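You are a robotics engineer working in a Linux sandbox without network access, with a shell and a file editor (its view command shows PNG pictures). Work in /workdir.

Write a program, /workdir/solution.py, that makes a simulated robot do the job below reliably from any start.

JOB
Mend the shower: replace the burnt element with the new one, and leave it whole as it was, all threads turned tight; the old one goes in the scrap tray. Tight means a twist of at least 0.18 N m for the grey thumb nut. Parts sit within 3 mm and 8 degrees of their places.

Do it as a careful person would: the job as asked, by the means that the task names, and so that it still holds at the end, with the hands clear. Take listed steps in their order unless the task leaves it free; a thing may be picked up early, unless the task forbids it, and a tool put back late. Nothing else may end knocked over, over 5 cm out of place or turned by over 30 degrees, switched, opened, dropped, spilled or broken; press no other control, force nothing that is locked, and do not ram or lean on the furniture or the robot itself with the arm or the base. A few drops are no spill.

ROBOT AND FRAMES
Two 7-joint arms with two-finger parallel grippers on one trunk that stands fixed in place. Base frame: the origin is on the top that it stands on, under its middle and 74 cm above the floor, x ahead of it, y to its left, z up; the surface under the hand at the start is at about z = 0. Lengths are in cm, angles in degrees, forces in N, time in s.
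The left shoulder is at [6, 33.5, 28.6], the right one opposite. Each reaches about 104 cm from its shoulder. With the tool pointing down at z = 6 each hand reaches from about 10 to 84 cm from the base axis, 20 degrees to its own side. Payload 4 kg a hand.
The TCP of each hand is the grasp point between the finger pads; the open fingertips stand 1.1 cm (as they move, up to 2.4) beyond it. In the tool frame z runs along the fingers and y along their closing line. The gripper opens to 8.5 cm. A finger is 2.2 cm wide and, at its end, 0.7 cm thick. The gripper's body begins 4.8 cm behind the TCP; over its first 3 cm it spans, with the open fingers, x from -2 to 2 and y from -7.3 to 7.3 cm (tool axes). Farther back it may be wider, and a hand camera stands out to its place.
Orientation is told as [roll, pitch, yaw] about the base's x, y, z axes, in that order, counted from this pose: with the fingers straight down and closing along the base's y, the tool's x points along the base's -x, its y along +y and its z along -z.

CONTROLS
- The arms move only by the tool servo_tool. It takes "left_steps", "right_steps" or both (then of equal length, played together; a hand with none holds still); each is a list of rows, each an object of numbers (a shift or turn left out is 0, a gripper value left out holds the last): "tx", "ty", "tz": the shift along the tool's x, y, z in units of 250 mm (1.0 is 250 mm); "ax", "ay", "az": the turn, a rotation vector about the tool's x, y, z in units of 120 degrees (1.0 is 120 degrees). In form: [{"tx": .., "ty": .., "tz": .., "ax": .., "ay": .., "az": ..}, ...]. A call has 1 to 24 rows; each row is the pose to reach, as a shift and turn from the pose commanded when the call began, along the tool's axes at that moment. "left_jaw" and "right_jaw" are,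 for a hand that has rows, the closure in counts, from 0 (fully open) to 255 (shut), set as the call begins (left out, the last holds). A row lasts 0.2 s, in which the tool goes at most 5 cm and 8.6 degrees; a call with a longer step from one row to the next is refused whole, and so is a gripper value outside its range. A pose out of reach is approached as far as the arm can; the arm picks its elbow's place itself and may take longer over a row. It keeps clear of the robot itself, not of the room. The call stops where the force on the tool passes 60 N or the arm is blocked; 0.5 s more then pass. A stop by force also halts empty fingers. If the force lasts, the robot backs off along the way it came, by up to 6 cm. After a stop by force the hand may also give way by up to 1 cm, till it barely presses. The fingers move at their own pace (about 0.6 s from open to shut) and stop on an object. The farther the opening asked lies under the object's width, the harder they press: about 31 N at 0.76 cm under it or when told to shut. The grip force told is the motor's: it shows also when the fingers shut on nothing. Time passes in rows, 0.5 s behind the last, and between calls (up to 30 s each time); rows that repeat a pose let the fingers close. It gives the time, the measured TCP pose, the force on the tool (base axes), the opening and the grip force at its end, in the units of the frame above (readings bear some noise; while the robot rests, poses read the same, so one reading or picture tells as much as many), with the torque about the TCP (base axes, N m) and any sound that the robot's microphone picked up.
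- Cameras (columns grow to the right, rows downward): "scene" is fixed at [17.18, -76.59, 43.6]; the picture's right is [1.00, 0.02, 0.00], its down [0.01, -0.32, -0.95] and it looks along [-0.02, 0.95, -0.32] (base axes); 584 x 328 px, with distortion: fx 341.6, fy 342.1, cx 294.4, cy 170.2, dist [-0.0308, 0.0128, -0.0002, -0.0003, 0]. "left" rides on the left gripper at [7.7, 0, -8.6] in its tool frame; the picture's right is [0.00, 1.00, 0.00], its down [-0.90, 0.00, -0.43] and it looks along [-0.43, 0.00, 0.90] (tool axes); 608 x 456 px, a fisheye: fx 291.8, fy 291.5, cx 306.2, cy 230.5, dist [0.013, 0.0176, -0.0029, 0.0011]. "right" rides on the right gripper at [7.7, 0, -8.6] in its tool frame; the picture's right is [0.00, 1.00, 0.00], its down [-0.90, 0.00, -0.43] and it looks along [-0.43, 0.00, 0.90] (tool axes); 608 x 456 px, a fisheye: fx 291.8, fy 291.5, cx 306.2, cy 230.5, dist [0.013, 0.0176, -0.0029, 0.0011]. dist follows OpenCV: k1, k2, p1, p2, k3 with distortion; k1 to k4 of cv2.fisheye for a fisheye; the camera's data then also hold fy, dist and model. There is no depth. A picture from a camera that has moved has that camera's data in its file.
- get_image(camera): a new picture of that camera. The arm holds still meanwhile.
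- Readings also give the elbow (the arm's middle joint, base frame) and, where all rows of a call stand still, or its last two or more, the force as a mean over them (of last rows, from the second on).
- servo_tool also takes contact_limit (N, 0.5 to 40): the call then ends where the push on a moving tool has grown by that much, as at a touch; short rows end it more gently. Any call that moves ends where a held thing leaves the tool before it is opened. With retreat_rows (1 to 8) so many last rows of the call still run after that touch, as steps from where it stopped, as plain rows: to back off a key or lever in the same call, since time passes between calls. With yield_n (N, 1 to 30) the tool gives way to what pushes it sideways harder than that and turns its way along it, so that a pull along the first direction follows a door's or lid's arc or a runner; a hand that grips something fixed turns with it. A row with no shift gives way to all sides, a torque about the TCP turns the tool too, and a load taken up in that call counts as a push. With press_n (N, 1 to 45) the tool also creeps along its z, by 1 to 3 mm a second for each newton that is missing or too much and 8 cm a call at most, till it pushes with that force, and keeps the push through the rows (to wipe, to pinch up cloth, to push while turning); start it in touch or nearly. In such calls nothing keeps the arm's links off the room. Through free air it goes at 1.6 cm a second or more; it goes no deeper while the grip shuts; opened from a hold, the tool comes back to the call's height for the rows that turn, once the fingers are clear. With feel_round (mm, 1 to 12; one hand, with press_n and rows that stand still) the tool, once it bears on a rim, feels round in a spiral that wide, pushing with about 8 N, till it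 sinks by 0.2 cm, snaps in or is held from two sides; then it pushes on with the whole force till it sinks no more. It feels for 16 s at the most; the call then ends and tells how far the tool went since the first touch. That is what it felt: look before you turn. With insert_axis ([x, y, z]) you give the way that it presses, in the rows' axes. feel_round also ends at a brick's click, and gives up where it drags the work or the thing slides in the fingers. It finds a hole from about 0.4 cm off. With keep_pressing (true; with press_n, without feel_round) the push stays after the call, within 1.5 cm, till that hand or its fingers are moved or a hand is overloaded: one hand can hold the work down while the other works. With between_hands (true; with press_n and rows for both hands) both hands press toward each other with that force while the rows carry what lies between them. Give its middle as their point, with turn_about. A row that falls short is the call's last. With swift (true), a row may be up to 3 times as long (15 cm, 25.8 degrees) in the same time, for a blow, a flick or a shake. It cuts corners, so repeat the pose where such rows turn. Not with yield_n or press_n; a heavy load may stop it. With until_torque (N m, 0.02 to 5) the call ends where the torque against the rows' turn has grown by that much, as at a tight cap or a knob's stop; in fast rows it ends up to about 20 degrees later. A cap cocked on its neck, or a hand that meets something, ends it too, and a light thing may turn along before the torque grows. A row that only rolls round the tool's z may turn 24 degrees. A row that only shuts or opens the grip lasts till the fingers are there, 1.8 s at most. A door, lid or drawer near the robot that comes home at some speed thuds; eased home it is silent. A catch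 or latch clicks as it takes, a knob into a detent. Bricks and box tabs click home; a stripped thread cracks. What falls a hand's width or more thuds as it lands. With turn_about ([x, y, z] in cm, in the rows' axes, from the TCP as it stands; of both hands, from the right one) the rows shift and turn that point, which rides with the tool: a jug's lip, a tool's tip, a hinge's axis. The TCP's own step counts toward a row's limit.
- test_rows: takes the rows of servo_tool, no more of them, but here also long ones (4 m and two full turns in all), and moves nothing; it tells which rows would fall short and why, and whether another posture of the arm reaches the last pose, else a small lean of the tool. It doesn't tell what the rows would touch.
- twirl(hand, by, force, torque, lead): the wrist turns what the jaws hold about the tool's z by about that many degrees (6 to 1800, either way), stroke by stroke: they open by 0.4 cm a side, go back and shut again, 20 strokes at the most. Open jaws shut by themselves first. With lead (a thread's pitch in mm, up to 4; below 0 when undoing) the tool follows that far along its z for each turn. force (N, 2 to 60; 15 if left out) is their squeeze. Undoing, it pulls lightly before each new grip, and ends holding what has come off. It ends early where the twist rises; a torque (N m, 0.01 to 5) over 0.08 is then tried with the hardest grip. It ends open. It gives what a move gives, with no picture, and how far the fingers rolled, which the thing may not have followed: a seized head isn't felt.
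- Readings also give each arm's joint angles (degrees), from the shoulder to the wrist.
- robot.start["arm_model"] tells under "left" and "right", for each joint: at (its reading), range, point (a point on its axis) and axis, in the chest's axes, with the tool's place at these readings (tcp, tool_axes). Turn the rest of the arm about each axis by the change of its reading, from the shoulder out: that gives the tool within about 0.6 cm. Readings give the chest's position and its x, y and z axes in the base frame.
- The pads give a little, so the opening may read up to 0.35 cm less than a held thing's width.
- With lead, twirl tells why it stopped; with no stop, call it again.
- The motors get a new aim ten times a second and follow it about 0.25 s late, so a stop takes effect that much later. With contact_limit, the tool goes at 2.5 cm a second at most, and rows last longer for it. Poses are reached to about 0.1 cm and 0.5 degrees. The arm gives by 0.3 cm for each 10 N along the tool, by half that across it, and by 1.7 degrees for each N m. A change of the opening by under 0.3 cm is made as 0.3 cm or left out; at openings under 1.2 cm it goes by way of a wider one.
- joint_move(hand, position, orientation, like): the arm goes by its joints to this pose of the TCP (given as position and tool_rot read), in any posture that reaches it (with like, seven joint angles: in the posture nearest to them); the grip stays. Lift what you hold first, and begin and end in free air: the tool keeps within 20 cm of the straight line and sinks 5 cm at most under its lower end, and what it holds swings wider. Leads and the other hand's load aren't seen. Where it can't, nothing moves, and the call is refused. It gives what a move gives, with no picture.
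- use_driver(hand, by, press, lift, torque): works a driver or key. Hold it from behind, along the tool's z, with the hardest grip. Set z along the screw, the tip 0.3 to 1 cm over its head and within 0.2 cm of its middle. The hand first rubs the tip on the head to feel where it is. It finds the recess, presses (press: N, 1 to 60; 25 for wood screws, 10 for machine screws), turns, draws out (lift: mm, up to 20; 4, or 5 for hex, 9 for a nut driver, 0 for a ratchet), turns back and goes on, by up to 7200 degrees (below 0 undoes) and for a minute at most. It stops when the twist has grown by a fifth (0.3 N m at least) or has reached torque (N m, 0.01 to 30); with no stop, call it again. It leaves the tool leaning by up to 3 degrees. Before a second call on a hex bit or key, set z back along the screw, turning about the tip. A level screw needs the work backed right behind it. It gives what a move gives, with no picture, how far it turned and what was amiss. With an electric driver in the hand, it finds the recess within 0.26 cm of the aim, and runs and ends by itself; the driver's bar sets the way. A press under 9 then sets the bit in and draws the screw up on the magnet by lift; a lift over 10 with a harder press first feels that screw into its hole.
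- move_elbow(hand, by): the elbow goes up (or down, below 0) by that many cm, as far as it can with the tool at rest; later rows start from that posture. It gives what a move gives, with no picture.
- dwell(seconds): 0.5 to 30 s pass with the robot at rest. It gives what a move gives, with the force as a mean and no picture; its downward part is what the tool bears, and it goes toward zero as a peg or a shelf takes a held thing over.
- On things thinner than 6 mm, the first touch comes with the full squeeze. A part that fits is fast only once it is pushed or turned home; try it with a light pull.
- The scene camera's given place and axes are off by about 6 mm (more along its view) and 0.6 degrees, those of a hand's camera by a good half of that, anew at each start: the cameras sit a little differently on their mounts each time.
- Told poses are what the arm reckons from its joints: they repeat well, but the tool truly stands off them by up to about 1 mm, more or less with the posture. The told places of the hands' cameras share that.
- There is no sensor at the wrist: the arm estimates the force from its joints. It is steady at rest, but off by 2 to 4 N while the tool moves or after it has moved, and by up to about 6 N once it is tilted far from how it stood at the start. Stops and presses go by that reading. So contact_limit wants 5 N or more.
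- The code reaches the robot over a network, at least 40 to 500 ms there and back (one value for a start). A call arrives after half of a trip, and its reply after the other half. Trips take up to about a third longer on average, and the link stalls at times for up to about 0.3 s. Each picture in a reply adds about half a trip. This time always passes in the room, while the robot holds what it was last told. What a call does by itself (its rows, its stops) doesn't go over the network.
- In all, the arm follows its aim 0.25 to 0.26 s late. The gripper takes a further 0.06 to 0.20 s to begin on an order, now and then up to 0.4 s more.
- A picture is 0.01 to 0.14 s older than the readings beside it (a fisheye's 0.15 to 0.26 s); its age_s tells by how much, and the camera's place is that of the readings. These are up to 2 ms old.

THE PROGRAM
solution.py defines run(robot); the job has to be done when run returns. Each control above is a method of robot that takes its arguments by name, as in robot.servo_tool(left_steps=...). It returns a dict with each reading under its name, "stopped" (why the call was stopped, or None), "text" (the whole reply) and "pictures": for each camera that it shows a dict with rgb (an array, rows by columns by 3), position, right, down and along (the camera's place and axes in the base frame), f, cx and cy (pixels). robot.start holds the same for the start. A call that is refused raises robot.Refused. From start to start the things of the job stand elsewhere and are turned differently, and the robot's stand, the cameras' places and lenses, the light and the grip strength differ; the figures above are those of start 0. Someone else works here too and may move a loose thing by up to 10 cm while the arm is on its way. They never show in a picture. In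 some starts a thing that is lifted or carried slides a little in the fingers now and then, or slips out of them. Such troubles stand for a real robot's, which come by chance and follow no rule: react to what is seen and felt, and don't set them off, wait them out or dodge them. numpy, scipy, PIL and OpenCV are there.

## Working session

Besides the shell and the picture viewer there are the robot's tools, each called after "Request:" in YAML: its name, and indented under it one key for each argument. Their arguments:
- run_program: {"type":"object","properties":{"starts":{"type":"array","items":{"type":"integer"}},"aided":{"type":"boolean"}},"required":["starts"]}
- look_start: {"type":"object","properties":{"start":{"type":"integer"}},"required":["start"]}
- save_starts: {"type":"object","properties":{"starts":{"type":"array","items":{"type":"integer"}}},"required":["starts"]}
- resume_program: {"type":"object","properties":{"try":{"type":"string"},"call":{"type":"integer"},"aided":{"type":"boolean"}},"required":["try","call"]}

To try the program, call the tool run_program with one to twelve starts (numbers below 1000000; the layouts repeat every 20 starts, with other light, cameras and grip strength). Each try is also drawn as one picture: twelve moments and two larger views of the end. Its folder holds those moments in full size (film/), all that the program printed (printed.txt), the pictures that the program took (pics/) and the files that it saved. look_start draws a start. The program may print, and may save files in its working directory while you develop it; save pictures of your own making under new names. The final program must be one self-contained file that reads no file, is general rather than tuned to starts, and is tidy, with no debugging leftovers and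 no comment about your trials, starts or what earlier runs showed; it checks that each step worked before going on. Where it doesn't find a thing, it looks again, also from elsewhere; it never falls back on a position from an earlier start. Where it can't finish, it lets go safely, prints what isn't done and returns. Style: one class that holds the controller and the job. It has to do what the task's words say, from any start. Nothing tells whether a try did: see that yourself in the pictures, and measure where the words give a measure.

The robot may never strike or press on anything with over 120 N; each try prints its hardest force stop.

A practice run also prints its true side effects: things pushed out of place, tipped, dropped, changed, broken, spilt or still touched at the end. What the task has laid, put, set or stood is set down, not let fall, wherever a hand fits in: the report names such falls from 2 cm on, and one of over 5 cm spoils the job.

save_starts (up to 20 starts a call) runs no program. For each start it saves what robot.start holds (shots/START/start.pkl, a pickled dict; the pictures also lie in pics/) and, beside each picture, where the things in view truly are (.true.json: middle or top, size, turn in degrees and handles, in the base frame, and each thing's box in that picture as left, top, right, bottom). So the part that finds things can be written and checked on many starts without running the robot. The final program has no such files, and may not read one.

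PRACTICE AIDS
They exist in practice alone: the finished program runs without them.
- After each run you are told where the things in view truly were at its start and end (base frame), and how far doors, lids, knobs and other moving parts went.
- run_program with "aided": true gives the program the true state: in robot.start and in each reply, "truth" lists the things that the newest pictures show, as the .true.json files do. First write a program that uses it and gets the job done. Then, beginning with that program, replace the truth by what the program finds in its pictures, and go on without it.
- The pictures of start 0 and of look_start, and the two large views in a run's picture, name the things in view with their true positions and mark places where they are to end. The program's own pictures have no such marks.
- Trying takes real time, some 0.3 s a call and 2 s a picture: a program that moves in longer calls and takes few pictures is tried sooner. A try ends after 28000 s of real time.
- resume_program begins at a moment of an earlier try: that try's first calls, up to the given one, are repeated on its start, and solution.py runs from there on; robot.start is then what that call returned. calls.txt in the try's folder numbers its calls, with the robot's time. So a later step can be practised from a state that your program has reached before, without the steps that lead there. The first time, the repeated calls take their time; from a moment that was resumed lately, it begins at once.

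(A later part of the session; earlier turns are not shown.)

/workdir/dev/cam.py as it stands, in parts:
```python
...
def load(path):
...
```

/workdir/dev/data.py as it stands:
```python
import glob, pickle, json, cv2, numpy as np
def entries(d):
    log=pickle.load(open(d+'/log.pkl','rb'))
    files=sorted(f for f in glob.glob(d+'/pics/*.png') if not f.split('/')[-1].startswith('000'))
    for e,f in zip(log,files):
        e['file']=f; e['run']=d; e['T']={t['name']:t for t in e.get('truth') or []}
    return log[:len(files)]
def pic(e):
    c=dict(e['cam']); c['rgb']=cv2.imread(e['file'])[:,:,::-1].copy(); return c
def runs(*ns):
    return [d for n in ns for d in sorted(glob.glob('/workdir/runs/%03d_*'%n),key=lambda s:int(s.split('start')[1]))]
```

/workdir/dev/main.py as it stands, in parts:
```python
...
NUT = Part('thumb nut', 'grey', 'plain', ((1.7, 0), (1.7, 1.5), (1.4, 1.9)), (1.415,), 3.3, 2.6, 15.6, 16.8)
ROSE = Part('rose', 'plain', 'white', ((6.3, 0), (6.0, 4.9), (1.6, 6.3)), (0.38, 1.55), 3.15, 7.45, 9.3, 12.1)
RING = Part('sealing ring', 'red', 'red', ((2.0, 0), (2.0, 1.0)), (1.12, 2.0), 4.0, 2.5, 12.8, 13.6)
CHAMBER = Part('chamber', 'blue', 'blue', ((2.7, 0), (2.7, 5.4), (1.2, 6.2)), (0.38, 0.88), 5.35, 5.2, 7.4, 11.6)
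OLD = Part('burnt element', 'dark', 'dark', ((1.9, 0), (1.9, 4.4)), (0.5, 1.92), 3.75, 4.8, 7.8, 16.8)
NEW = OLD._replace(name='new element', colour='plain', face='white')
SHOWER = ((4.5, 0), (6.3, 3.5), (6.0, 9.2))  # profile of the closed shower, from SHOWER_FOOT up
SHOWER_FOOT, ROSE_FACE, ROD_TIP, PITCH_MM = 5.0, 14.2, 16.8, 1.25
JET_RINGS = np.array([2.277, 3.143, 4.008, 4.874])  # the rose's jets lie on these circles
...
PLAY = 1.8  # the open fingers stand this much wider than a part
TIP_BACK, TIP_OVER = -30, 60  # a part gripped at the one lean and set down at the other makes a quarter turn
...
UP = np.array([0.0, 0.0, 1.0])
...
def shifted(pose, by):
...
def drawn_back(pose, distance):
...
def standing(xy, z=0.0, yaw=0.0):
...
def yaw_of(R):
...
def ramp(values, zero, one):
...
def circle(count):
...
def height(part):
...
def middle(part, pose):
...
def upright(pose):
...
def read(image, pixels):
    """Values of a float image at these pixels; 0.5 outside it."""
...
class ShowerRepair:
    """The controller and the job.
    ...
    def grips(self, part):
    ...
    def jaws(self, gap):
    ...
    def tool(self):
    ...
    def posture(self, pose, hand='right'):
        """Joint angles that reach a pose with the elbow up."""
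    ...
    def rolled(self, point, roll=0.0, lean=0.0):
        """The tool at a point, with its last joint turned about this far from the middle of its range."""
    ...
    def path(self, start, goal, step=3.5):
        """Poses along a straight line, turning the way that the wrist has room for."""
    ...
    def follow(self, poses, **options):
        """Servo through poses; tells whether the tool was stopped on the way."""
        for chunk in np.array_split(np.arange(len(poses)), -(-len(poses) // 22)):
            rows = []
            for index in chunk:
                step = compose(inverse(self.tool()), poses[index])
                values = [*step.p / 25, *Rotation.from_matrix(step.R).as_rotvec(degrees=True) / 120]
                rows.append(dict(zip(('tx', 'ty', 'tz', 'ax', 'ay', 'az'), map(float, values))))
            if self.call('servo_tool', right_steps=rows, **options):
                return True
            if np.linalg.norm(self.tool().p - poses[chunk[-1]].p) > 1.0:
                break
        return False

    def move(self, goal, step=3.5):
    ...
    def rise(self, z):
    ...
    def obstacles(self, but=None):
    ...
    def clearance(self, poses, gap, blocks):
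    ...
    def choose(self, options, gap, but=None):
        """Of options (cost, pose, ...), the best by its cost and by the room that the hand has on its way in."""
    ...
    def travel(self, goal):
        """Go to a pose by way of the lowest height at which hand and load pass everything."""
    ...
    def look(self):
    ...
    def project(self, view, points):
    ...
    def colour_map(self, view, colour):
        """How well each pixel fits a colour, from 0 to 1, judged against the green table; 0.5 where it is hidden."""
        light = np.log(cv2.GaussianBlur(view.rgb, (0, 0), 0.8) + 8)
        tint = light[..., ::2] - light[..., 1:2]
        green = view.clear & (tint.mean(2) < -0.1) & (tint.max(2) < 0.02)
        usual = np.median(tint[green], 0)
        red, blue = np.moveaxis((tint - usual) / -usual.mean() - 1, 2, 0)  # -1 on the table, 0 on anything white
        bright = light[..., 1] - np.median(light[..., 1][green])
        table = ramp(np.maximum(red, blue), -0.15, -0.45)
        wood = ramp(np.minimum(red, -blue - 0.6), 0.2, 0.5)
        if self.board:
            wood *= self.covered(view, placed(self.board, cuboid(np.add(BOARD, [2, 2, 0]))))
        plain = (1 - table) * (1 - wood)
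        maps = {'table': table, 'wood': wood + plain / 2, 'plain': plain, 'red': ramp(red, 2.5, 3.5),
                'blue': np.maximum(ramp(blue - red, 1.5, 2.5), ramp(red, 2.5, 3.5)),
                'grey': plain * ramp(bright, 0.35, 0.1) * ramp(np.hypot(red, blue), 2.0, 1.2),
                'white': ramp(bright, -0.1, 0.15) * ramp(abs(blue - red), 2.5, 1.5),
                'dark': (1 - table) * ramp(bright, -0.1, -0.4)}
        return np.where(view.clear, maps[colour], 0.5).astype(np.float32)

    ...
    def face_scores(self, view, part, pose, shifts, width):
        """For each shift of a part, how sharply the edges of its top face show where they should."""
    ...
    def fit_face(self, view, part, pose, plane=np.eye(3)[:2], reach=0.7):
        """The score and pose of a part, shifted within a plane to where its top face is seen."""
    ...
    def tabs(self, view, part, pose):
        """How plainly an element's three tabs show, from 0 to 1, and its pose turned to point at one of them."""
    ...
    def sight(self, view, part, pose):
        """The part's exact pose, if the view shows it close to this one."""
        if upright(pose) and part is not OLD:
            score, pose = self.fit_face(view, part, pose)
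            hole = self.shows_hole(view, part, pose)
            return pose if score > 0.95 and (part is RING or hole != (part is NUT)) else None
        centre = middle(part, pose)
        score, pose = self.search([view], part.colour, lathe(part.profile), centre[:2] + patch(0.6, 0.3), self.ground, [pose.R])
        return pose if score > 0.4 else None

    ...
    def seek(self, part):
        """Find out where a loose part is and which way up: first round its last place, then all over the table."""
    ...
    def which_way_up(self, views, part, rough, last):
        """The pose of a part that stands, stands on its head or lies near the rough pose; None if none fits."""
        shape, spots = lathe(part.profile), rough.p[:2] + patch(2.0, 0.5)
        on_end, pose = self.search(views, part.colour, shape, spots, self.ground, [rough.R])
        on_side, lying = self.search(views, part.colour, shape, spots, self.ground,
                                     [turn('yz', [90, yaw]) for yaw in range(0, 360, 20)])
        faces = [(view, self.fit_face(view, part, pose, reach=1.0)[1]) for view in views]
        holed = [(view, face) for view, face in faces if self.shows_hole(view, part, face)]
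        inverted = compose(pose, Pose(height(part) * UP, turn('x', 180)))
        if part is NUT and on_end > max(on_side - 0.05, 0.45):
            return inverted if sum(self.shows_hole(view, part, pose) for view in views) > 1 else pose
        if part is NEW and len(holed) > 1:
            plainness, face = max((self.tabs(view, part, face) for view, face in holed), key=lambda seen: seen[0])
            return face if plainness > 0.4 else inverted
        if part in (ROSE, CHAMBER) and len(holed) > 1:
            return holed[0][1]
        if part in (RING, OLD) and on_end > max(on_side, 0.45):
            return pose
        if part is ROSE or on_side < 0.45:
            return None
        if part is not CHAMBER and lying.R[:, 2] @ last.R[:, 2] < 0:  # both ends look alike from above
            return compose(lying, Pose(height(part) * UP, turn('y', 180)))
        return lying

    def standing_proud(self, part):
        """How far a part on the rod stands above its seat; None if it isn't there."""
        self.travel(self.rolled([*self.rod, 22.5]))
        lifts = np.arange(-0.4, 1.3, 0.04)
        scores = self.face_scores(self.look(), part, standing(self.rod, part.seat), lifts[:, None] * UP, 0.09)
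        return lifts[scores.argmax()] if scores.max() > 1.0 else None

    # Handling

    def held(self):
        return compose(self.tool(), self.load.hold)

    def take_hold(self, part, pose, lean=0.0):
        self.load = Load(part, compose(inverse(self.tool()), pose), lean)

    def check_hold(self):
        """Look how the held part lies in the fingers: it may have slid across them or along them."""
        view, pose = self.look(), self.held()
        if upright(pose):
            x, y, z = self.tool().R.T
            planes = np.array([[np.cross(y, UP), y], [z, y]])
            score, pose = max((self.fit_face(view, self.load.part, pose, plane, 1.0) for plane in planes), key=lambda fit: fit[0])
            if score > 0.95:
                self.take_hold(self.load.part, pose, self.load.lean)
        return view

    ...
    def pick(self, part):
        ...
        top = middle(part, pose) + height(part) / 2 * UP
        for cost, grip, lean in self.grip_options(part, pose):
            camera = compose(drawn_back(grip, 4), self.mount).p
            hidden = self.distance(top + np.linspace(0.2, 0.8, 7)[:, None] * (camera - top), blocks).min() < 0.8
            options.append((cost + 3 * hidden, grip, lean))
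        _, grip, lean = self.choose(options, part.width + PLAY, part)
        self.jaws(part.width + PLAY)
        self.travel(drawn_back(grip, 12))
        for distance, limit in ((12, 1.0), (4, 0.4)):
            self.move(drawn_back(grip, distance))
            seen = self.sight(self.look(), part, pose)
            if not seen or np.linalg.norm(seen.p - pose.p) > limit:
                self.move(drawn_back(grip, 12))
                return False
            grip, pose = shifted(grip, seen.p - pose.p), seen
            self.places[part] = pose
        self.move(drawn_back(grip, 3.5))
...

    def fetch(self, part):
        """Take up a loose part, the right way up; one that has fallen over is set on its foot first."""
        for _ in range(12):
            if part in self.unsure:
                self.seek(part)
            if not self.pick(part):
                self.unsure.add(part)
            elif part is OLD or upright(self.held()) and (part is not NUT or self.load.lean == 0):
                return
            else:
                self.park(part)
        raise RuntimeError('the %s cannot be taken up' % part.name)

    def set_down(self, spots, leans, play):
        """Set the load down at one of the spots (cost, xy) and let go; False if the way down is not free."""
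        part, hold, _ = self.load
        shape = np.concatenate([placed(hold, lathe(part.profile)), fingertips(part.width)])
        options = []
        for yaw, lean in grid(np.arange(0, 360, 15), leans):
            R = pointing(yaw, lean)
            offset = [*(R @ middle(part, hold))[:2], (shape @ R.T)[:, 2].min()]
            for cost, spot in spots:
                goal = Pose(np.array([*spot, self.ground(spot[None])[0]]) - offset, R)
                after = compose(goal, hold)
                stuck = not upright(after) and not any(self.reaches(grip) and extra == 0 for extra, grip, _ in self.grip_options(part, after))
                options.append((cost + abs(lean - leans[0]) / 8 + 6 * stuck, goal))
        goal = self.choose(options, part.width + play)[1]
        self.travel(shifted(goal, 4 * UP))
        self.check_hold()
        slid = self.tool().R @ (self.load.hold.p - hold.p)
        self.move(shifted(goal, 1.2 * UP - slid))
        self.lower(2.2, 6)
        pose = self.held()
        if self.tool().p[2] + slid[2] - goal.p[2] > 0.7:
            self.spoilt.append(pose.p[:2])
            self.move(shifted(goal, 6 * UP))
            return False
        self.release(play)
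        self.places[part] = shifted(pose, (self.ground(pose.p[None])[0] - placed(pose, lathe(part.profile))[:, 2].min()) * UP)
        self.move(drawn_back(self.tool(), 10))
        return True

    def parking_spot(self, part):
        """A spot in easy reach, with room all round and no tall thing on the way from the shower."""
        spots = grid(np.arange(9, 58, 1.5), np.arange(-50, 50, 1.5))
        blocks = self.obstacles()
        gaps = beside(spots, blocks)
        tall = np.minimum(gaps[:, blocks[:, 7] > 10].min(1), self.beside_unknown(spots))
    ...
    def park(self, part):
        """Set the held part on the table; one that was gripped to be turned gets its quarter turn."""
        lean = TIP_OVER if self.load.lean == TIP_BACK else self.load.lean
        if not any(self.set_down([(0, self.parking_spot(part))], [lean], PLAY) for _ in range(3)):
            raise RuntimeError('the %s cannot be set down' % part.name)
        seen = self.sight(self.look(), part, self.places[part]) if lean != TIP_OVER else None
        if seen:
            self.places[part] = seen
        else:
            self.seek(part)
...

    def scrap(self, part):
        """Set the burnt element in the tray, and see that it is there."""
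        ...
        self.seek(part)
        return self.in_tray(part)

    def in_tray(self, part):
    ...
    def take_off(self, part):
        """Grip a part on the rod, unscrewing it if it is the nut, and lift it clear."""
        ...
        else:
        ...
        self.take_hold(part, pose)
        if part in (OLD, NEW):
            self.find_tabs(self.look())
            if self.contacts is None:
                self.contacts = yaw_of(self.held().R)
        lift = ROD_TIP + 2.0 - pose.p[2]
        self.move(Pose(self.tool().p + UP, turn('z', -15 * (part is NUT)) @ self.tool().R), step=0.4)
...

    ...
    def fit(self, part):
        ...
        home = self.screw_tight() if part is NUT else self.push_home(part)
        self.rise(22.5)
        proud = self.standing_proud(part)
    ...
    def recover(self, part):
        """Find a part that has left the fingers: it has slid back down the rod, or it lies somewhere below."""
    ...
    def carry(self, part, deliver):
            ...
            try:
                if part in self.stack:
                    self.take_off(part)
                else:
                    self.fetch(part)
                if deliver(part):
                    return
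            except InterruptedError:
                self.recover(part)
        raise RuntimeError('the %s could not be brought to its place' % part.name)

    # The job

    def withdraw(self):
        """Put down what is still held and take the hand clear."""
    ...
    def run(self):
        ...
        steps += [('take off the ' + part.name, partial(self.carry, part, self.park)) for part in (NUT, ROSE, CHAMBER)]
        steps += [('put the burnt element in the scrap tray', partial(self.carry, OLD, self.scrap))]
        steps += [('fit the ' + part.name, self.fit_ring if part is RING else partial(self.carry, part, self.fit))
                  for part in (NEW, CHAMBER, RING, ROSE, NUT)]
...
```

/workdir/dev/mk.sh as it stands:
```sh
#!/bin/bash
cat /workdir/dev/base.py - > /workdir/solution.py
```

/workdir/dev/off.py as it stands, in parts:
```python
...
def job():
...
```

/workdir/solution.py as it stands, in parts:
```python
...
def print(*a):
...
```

```bash
cd /workdir; python3 - <<'E'
s=open('dev/main.py').read()
def rep(a,b,n=1):
    global s
    assert s.count(a)==n,(a,s.count(a))
    s=s.replace(a,b)
def between(a,b,new):
    global s
    i=s.index(a); k=s.index(b,i); s=s[:i]+new+s[k:]
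between("        maps = {'table'","        return np.where(view.clear, maps",'''        vivid = np.maximum(ramp(blue - red, 1.5, 2.5), ramp(red, 2.5, 3.5))
        maps = {'table': table, 'wood': wood + plain / 2, 'plain': plain, 'red': ramp(red, 2.5, 3.5), 'blue': vivid,
                'white': (1 - vivid) * ramp(bright, -0.1, 0.15), 'dark': (1 - table) * ramp(bright, -0.1, -0.4),
                'grey': plain * ramp(bright, 0.35, 0.1) * ramp(np.hypot(red, blue), 2.0, 1.2)}
''')
rep("if upright(pose) and part is not OLD:","if upright(pose):")
rep("if part in (ROSE, CHAMBER) and len(holed) > 1:","if part in (ROSE, CHAMBER, OLD) and len(holed) > 1:")
rep("if part in (RING, OLD) and on_end","if part is RING and on_end")
between("    def standing_proud(self, part):","    # Handling",'''    def look_at_rod(self):
        self.travel(self.rolled([*self.rod, OVER_ROD]))
        return self.look()

    def standing_proud(self, part):
        """How far a part on the rod stands above its seat; None if it isn't there."""
        view, lifts = self.look_at_rod(), np.arange(-0.4, 1.3, 0.04)
        scores = self.face_scores(view, part, standing(self.rod, part.seat), lifts[:, None] * UP, 0.09)
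        near_half = circle(24)[circle(24) @ view.tool.R[:, 0] > 0]
        face = np.mean(part.circles) * near_half + [*self.rod, part.seat + height(part) + lifts[scores.argmax()]]
        there = scores.max() > 1.25 and read(self.colour_map(view, part.face), self.project(view, face)).mean() > 0.65
        return lifts[scores.argmax()] if there else None

    def find_contacts(self):
        """See how the three contacts in the bare seat are turned."""
        plainness, seat = self.tabs(self.look_at_rod(), OLD, standing(self.rod, CHAMBER.seat - height(OLD)))
        if plainness < 0.15:
            raise RuntimeError('the contacts are not to be seen')
        self.contacts = yaw_of(seat.R)

''')
rep("SHOWER_FOOT, ROSE_FACE, ROD_TIP, PITCH_MM = 5.0, 14.2, 16.8, 1.25","SHOWER_FOOT, ROSE_FACE, ROD_TIP, OVER_ROD, PITCH_MM = 5.0, 14.2, 16.8, 23.5, 1.25")
rep("self.rise(22.5)","self.rise(OVER_ROD)",2)
between("            planes = np.array([[np.cross","            if score > 0.95:\n                self.take_hold",'''            along, across = (self.fit_face(view, self.load.part, pose, np.array([way, y]), 1.0) for way in (z, np.cross(y, UP)))
            score, pose = across if across[0] > along[0] + 0.12 else along
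''')
rep("            x, y, z = self.tool().R.T\n","            _, y, z = self.tool().R.T\n")
between("        for distance, limit in ((12, 1.0), (4, 0.4)):","    def fetch(self, part):",'''        plainest = 0
        for distance, limit in ((12, 1.0), (4, 0.4)):
            self.move(drawn_back(grip, distance))
            view = self.look()
            seen = self.sight(view, part, pose)
            if not seen or np.linalg.norm(seen.p - pose.p) > limit:
                self.move(drawn_back(grip, 12))
                return False
            if part is NEW and upright(seen) and self.tabs(view, part, seen)[0] > plainest:
                plainest, seen = self.tabs(view, part, seen)
            grip, pose = shifted(grip, seen.p - pose.p), seen
            self.places[part] = pose
        self.move(drawn_back(grip, 3.5))
        if not self.follow(self.path(self.tool(), grip, 0.5), contact_limit=9):
            self.jaws(0)
            if self.grips(part):
                score, seen = self.fit_face(self.look(), part, pose)
                self.take_hold(part, seen if upright(pose) and score > 0.95 else pose, lean)
                del self.places[part]
                self.move(drawn_back(self.tool(), 3))
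                return True
            self.jaws(part.width + PLAY)
        self.move(drawn_back(grip, 12))
        return False

''')
rep("        part, hold, _ = self.load\n","        part, hold, gripped_at = self.load\n")
rep('''        self.move(drawn_back(self.tool(), 10))
        return True
''','''        self.move(drawn_back(self.tool(), 10))
        seen = self.sight(self.look(), part, self.places[part])
        if seen and gripped_at != TIP_BACK:
            self.places[part] = seen
        else:
            self.seek(part)
        return True
''')
between("        seen = self.sight(self.look(), part, self.places[part]) if lean != TIP_OVER","    def scrap(","        return True\n\n")
rep("        self.seek(part)\n        return self.in_tray(part)","        return self.in_tray(part)")
between("        if part in (OLD, NEW):\n            self.find_tabs","        lift = ROD_TIP","")
between("                if part in self.stack:\n                    self.take_off(part)","        raise RuntimeError('the %s could not be brought",'''                if part in self.stack:
                    self.take_off(part)
                    if part is NEW:  # its tabs show best where it stands free
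                        self.park(part)
                if not self.load:
                    self.fetch(part)
                if deliver(part):
                    return
            except InterruptedError:
                self.recover(part)
                if part is OLD and part in self.places and self.in_tray(part):
                    return
''')
rep('''partial(self.carry, OLD, self.scrap))]
''','''partial(self.carry, OLD, self.scrap)),
                  ('find the contacts', self.find_contacts)]
''')
open('dev/main.py','w').write(s)
E
cat > dev/harness.py <<'E'


# ---- development harness (not part of the final program) ----
import pickle, traceback, time as _time
TN={NUT:'grey thumb nut',ROSE:'shower rose',RING:'red sealing ring',CHAMBER:'blue heating chamber',OLD:'burnt element',NEW:'new element'}
np.set_printoptions(precision=2, suppress=True, linewidth=200)
_LOG=open('log.txt','w')
def fmt(x):
    if isinstance(x,Part): return x.name
    if isinstance(x,Pose): return 'P(%s yaw %.0f up %.2f)'%(x.p,yaw_of(x.R),x.R[2,2])
    if isinstance(x,View): return 'view'
    if isinstance(x,(float,np.floating)): return '%.2f'%x
    if isinstance(x,(tuple,list)): return '('+','.join(map(fmt,x))+')' if len(x)<5 else '[%d]'%len(x)
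    if isinstance(x,np.ndarray): return str(x) if x.size<5 else 'arr%d'%len(x)
    if callable(x): return x.__name__
    return str(x)
class Spy:
    def __init__(s,robot):
        s.r=robot; s.start=robot.start; s.Refused=robot.Refused; s.T={}; s.n=0; s.pics=[]; s.clock=0; s.job=None
        s.note(robot.start)
    def note(s,reply):
        for t in reply.get('truth') or []: s.T[t['name']]=t
    def __getattr__(s,name):
        f=getattr(s.r,name)
        def g(**k):
            s.n+=1
            r=f(**k); s.note(r); s.clock=r.get('clock',s.clock)
            if name=='get_image':
                c={a:b for a,b in r['pictures']['right'].items() if a!='rgb'}
                s.pics.append(dict(tag='/'.join(s.job.trail),cam=c,truth=r.get('truth'),state={a:b for a,b in s.job.state.items() if a not in('pictures','truth')},load=s.job.load and (s.job.load.part.name,tuple(s.job.load.hold)),n=s.n))
            elif r.get('stopped') or r.get('heard') or name in('twirl','move_elbow') or 'short' in r.get('text',''):
                s.job.say('  !',name,{a:b for a,b in k.items() if 'steps' not in a},'->',r.get('stopped'),r.get('heard'),r['right_position'],'gap',r['right_finger_gap'],'F',r['right_ft_force'],'J7',r['right_joint angles'][6], r['text'][:200] if 'short' in r.get('text','') else '')
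            return r
        return g
class Logged(ShowerRepair):
    trail=[]
    def say(s,*a): print('%4d %3d %6.1f'%(s.robot.n,len(s.robot.pics),s.robot.clock),' '*len(s.trail),*map(fmt,a),file=_LOG,flush=True)
    def err(s,part,pose):
        t=s.robot.T.get(TN[part])
        if not t or pose is None: return ''
        return 'err %s true yaw %s tilt %s'%(middle(part,pose)-[*t['centre'][:2],np.mean(t['foot_top_z'])],t['yaw'],t['tilt'])
def _wrap(name,after=None,quiet=False):
    f=getattr(ShowerRepair,name)
    def g(s,*a,**k):
        if not quiet: s.say(name,*a)
        s.trail=s.trail+[name+(' '+a[0].name if a and isinstance(a[0],Part) else '')]
        try: r=f(s,*a,**k)
        except BaseException as e:
            s.trail=s.trail[:-1]; s.say(name,'RAISED',repr(e)); raise
        s.trail=s.trail[:-1]
        s.say(name,*(a[1:2] if quiet else ()),'=>',r,after(s,r,*a) if after else '')
        return r
    g.__name__=name
    setattr(Logged,name,g)
for _n in 'survey take_off fetch pick park scrap thread_on push_home screw_tight fit fit_ring recover unscrew withdraw look_round scan'.split(): _wrap(_n)
_wrap('set_down',lambda s,r,*a:'')
_wrap('seek',lambda s,r,p:fmt(s.places[p])+s.err(p,s.places[p]))
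_wrap('sight',lambda s,r,v,p,q:s.err(p,r or q),True)
_wrap('search',None,True); _wrap('tabs',None,True); _wrap('which_way_up',None,True); _wrap('standing_proud'); _wrap('fit_face',None,True)
_wrap('parking_spot',None,True); _wrap('lower',lambda s,r,*a:'z %.2f'%s.tool().p[2]+(' foot %.2f'%s.held().p[2] if s.load else ''),True)
_wrap('check_hold',lambda s,r:'hold %s '%s.load.hold.p+fmt(s.held())+s.err(s.load.part,s.held()),True)
_wrap('take_hold',lambda s,r,*a:'hold %s '%s.load.hold.p+s.err(s.load.part,s.held()),True)
_wrap('calibrate',lambda s,r,*a:'rod %s true %s'%(s.rod,s.robot.T.get('shower rose',{}).get('centre')),True)
_wrap('find_tray',lambda s,r,*a:'%s true %s'%(fmt(s.tray),[s.robot.T.get('scrap',{}).get(k) for k in('top','yaw')]),True)
_wrap('find_contacts',lambda s,r:s.contacts,True)
def _choose(s,options,gap,but=None):
    r=ShowerRepair.choose(s,options,gap,but)
    s.say('choose',r[0],r[1],*r[2:],'room %.1f'%s.clearance([drawn_back(r[1],d) for d in (0,4,8,12)],gap,s.obstacles(but)),'J7 %.0f'%s.posture(r[1])[6]); return r
Logged.choose=_choose
#INJECT
def run(robot):
    spy=Spy(robot); job=spy.job=Logged(spy)
    try: job.run()
    except Exception: traceback.print_exc(file=_LOG); print(traceback.format_exc()[-600:])
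    job.say('end')
    pickle.dump(spy.pics,open('log.pkl','wb'))
    pickle.dump(dict(mount=tuple(job.mount),rod=job.rod,board=job.board and tuple(job.board),tray=job.tray and tuple(job.tray),open_table=job.open_table),open('job.pkl','wb'))
E
cat > dev/build.sh <<'E'
#!/bin/bash
# build.sh [inject-file]: solution.py = main + harness
cd /workdir; python3 - "$@" <<'P'
import sys
h=open('dev/harness.py').read()
if len(sys.argv)>1: h=h.replace('#INJECT',open(sys.argv[1]).read())
open('solution.py','w').write(open('dev/main.py').read()+h)
P
python3 -c "import ast;ast.parse(open('/workdir/solution.py').read())"
E
chmod +x dev/build.sh; dev/build.sh; python3 -m pyflakes dev/main.py 2>&1 | head; python3 - <<'E'
import sys,os; os.chdir('/tmp'); sys.path.insert(0,'/workdir')
import solution
E
python3 - <<'E'
import sys; sys.path.insert(0,'/workdir/dev')
from off import *
E=entries(runs(16)[3]); print(E[20]['state'].keys())
E
```

```text
python3.13: No module named pyflakes
dict_keys(['clock', 'right_position', 'right_tool_rot', 'right_ft_force', 'right_wrist_torque', 'right_finger_gap', 'right_finger_force', 'right_joint angles', 'right_elbow', "right joints allow a turn about the tool's z of"])
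```

Request:
run_program:
  starts: [42,43,44,45,46,47,48,49,50,51,52,53]
  aided: true

```text
start 42: the program ran to its end; ended at 847 s after 315 calls; force stops 0; side effects: none; picture: runs/018_start42/film.png
truly, at the start (base frame, cm): shower rose middle [21.5, 5.0, 12.4], turned -90.0 degrees; new element middle [23.4, 24.6, 2.2], turned 102.0 degrees; grey thumb nut middle [21.5, 5.0, 16.5], turned -90.0 degrees; scrap top [25.2, -13.7, 0.4], turned -99.0 degrees; leaflet middle [44.4, 10.7, 13.3], turned -90.0 degrees; scrap tray middle [25.2, -13.7, 1.5], turned -99.0 degrees
truly, at the end (base frame, cm): shower rose middle [21.5, 5.0, 12.4], turned -90.0 degrees; new element middle [21.5, 5.0, 10.0], turned 148.0 degrees; grey thumb nut middle [21.5, 5.0, 16.5], turned 70.0 degrees; burnt element middle [25.0, -13.7, 2.6], turned -173.0 degrees; scrap top [25.2, -13.7, 0.4], turned -99.0 degrees; leaflet middle [44.4, 10.7, 13.3], turned -90.0 degrees; scrap tray middle [25.2, -13.7, 1.5], turned -99.0 degrees
The shower is mended.

start 43: the program ran to its end; ended at 931 s after 304 calls; force stops 0; side effects: none; picture: runs/018_start43/film.png
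truly, at the start (base frame, cm): shower rose middle [21.5, 0.0, 12.4], turned -90.0 degrees; new element middle [25.8, 15.0, 2.2], turned -30.0 degrees; grey thumb nut middle [21.5, 0.0, 16.5], turned -90.0 degrees; scrap top [19.1, -22.3, 0.4], turned -73.0 degrees; leaflet middle [46.8, -0.8, 13.3], turned -81.0 degrees; scrap tray middle [19.1, -22.3, 1.5], turned -73.0 degrees
truly, at the end (base frame, cm): shower rose middle [21.5, 0.0, 12.4], turned -90.0 degrees; new element middle [21.5, 0.0, 10.0], turned -92.0 degrees; grey thumb nut middle [21.5, 0.0, 16.5], turned 67.0 degrees; burnt element middle [18.2, -22.8, 2.6], turned -122.0 degrees; scrap top [19.1, -22.3, 0.4], turned -73.0 degrees; leaflet middle [46.8, -0.8, 13.3], turned -81.0 degrees; scrap tray middle [19.1, -22.3, 1.5], turned -73.0 degrees
The shower is mended.

start 44: the program ran to its end; ended at 814 s after 298 calls; force stops 0; side effects: none; picture: runs/018_start44/film.png
truly, at the start (base frame, cm): shower rose middle [21.5, 0.0, 12.4], turned -90.0 degrees; new element middle [15.5, 24.9, 2.2], turned -33.0 degrees; grey thumb nut middle [21.5, 0.0, 16.5], turned -90.0 degrees; scrap top [10.5, -16.7, 0.4], turned -119.0 degrees; leaflet middle [50.1, -6.2, 13.3], turned -73.0 degrees
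truly, at the end (base frame, cm): shower rose middle [21.5, 0.0, 12.4], turned -90.0 degrees; new element middle [21.5, 0.0, 10.0], turned 29.0 degrees; grey thumb nut middle [21.5, 0.0, 16.5], turned 64.0 degrees; burnt element middle [11.1, -18.2, 2.6], turned -66.0 degrees; scrap top [10.5, -16.7, 0.4], turned -119.0 degrees; leaflet middle [50.1, -6.2, 13.3], turned -73.0 degrees; scrap tray middle [10.5, -16.7, 1.5], turned -119.0 degrees
The shower is mended.

start 45: the program ran to its end; ended at 848 s after 295 calls; force stops 0; side effects: none; picture: runs/018_start45/film.png
truly, at the start (base frame, cm): shower rose middle [26.5, 0.0, 12.4], turned -90.0 degrees; new element middle [25.9, 17.7, 2.2], turned -24.0 degrees; grey thumb nut middle [26.5, 0.0, 16.5], turned -90.0 degrees; scrap top [30.1, -22.6, 0.4], turned -95.0 degrees; leaflet middle [57.9, -2.6, 13.3], turned -71.0 degrees; scrap tray middle [30.1, -22.6, 1.5], turned -95.0 degrees
truly, at the end (base frame, cm): shower rose middle [26.5, 0.0, 12.4], turned -90.0 degrees; new element middle [26.5, 0.0, 10.0], turned -90.0 degrees; grey thumb nut middle [26.5, 0.0, 16.5], turned 73.0 degrees; burnt element middle [30.0, -22.5, 2.6], turned -134.0 degrees; scrap top [30.1, -22.6, 0.4], turned -95.0 degrees; leaflet middle [57.9, -2.6, 13.3], turned -71.0 degrees; scrap tray middle [30.1, -22.6, 1.5], turned -95.0 degrees
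The shower is mended.

start 46: the program ran to its end; ended at 856 s after 293 calls; force stops 0; side effects: none; picture: runs/018_start46/film.png
truly, at the start (base frame, cm): shower rose middle [26.5, -5.0, 12.4], turned -90.0 degrees; new element middle [31.1, 9.9, 2.2], turned -66.0 degrees; grey thumb nut middle [26.5, -5.0, 16.5], turned -90.0 degrees; scrap top [21.7, -26.8, 0.4], turned -103.0 degrees; leaflet middle [54.2, 4.1, 13.3], turned -111.0 degrees
truly, at the end (base frame, cm): shower rose middle [26.5, -5.0, 12.4], turned -90.0 degrees; new element middle [26.5, -5.0, 10.0], turned -87.0 degrees; grey thumb nut middle [26.5, -5.0, 16.5], turned -94.0 degrees; burnt element middle [20.5, -26.5, 2.6], turned -146.0 degrees; scrap top [21.7, -26.8, 0.4], turned -103.0 degrees; leaflet middle [54.2, 4.1, 13.3], turned -111.0 degrees; scrap tray middle [21.7, -26.8, 1.5], turned -103.0 degrees
The shower is mended.

start 47: the program ran to its end; ended at 901 s after 298 calls; force stops 0; side effects: none; picture: runs/018_start47/film.png
truly, at the start (base frame, cm): shower rose middle [21.5, 0.0, 12.4], turned -90.0 degrees; new element middle [9.2, -1.5, 2.2], turned -154.0 degrees; grey thumb nut middle [21.5, 0.0, 16.5], turned -90.0 degrees; scrap top [9.7, -13.7, 0.4], turned -76.0 degrees; leaflet middle [56.0, 2.5, 13.3], turned -103.0 degrees
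truly, at the end (base frame, cm): shower rose middle [21.5, 0.0, 12.4], turned -98.0 degrees; new element middle [21.5, 0.0, 10.0], turned -105.0 degrees; grey thumb nut middle [21.5, 0.0, 16.5], turned 66.0 degrees; burnt element middle [9.7, -13.6, 2.6], turned -138.0 degrees; scrap top [9.7, -13.7, 0.4], turned -76.0 degrees; scrap tray middle [9.7, -13.7, 1.5], turned -76.0 degrees; leaflet middle [56.0, 2.5, 13.3], turned -103.0 degrees
The shower is mended.

start 48: the program ran to its end; ended at 934 s after 330 calls; force stops 0; side effects: none; picture: runs/018_start48/film.png
truly, at the start (base frame, cm): shower rose middle [21.5, 5.0, 12.4], turned -90.0 degrees; new element middle [6.1, 15.3, 2.2], turned 99.0 degrees; grey thumb nut middle [21.5, 5.0, 16.5], turned -90.0 degrees; scrap top [11.0, -14.1, 0.4], turned -60.0 degrees; leaflet middle [50.6, 1.5, 13.3], turned -110.0 degrees
truly, at the end (base frame, cm): shower rose middle [21.5, 5.0, 12.4], turned -91.0 degrees; new element middle [21.5, 5.0, 10.0], turned 29.0 degrees; grey thumb nut middle [21.5, 5.0, 16.5], turned 67.0 degrees; burnt element middle [10.5, -15.4, 2.6], turned -111.0 degrees; scrap top [11.0, -14.1, 0.4], turned -60.0 degrees; leaflet middle [50.6, 1.5, 13.3], turned -110.0 degrees; scrap tray middle [11.0, -14.1, 1.5], turned -60.0 degrees
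The shower is mended.

start 49: the program ran to its end; ended at 865 s after 294 calls; force stops 0; side effects: none; picture: runs/018_start49/film.png
truly, at the start (base frame, cm): shower rose middle [21.5, 5.0, 12.4], turned -90.0 degrees; new element middle [10.5, 17.6, 2.2], turned 43.0 degrees; grey thumb nut middle [21.5, 5.0, 16.5], turned -90.0 degrees; scrap top [26.8, -15.6, 0.4], turned -69.0 degrees; leaflet middle [48.2, -5.7, 13.3], turned -98.0 degrees; scrap tray middle [26.8, -15.6, 1.5], turned -69.0 degrees
truly, at the end (base frame, cm): shower rose middle [21.5, 5.0, 12.4], turned -90.0 degrees; new element middle [21.5, 5.0, 10.0], turned -89.0 degrees; grey thumb nut middle [21.5, 5.0, 16.5], turned 70.0 degrees; burnt element middle [26.8, -15.6, 2.6], turned -113.0 degrees; scrap top [26.8, -15.6, 0.4], turned -69.0 degrees; leaflet middle [48.2, -5.7, 13.3], turned -98.0 degrees; scrap tray middle [26.8, -15.6, 1.5], turned -69.0 degrees
The shower is mended.

start 50: the program ran to its end; ended at 815 s after 293 calls; force stops 0; side effects: none; picture: runs/018_start50/film.png
truly, at the start (base frame, cm): shower rose middle [21.5, 0.0, 12.4], turned -90.0 degrees; new element middle [23.5, 16.3, 2.2], turned 127.0 degrees; grey thumb nut middle [21.5, 0.0, 16.5], turned -90.0 degrees; scrap top [23.6, -19.9, 0.4], turned -93.0 degrees; leaflet middle [55.8, -9.1, 13.3], turned -100.0 degrees; scrap tray middle [23.6, -19.9, 1.5], turned -93.0 degrees
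truly, at the end (base frame, cm): shower rose middle [21.5, 0.0, 12.4], turned -94.0 degrees; new element middle [21.5, 0.0, 10.0], turned 150.0 degrees; grey thumb nut middle [21.5, 0.0, 16.5], turned 64.0 degrees; burnt element middle [23.2, -19.5, 2.6], turned -149.0 degrees; scrap top [23.6, -19.9, 0.4], turned -93.0 degrees; scrap tray middle [23.6, -19.9, 1.5], turned -93.0 degrees; leaflet middle [55.8, -9.1, 13.3], turned -100.0 degrees
The shower is mended.

start 51: the program ran to its end; ended at 890 s after 321 calls; force stops 0; side effects: none; picture: runs/018_start51/film.png
truly, at the start (base frame, cm): shower rose middle [16.5, -10.0, 12.4], turned -90.0 degrees; new element middle [22.8, 7.2, 2.2], turned -132.0 degrees; grey thumb nut middle [16.5, -10.0, 16.5], turned -90.0 degrees; scrap top [19.9, -32.1, 0.4], turned -100.0 degrees; leaflet middle [50.7, -14.2, 13.3], turned -85.0 degrees
truly, at the end (base frame, cm): shower rose middle [16.5, -10.0, 12.4], turned -89.0 degrees; new element middle [16.5, -10.0, 10.0], turned -90.0 degrees; grey thumb nut middle [16.5, -10.0, 16.5], turned 62.0 degrees; burnt element middle [18.7, -31.7, 2.6], turned -168.0 degrees; scrap top [19.9, -32.1, 0.4], turned -100.0 degrees; scrap tray middle [19.9, -32.1, 1.5], turned -100.0 degrees; leaflet middle [50.7, -14.2, 13.3], turned -85.0 degrees
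The shower is mended.

start 52: the program ran to its end; ended at 840 s after 297 calls; force stops 0; side effects: none; picture: runs/018_start52/film.png
truly, at the start (base frame, cm): shower rose middle [21.5, 5.0, 12.4], turned -90.0 degrees; new element middle [6.4, 18.8, 2.2], turned 118.0 degrees; grey thumb nut middle [21.5, 5.0, 16.5], turned -90.0 degrees; scrap top [16.2, -19.1, 0.4], turned -103.0 degrees; leaflet middle [49.7, 2.6, 13.3], turned -107.0 degrees; scrap tray middle [16.2, -19.1, 1.5], turned -103.0 degrees
truly, at the end (base frame, cm): shower rose middle [21.5, 5.0, 12.4], turned -90.0 degrees; new element middle [21.5, 5.0, 10.0], turned 30.0 degrees; grey thumb nut middle [21.5, 5.0, 16.5], turned 69.0 degrees; burnt element middle [15.2, -19.7, 2.6], turned -128.0 degrees; scrap top [16.2, -19.1, 0.4], turned -103.0 degrees; leaflet middle [49.7, 2.6, 13.3], turned -107.0 degrees; scrap tray middle [16.2, -19.1, 1.5], turned -103.0 degrees
The shower is mended.

start 53: the program ran to its end; ended at 924 s after 297 calls; force stops 0; side effects: none; picture: runs/018_start53/film.png
truly, at the start (base frame, cm): shower rose middle [26.5, 10.0, 12.4], turned -90.0 degrees; new element middle [14.0, 22.2, 2.2], turned 154.0 degrees; grey thumb nut middle [26.5, 10.0, 16.5], turned -90.0 degrees; scrap top [28.2, -14.7, 0.4], turned -113.0 degrees; leaflet middle [56.1, 6.6, 13.3], turned -97.0 degrees; scrap tray middle [28.2, -14.7, 1.5], turned -113.0 degrees
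truly, at the end (base frame, cm): shower rose middle [26.5, 10.0, 12.4], turned -90.0 degrees; new element middle [26.5, 10.0, 10.0], turned 150.0 degrees; grey thumb nut middle [26.5, 10.0, 16.5], turned 66.0 degrees; burnt element middle [28.3, -15.0, 2.6], turned -155.0 degrees; scrap top [28.2, -14.7, 0.4], turned -113.0 degrees; leaflet middle [56.1, 6.6, 13.3], turned -97.0 degrees; scrap tray middle [28.2, -14.7, 1.5], turned -113.0 degrees
The shower is mended.
```

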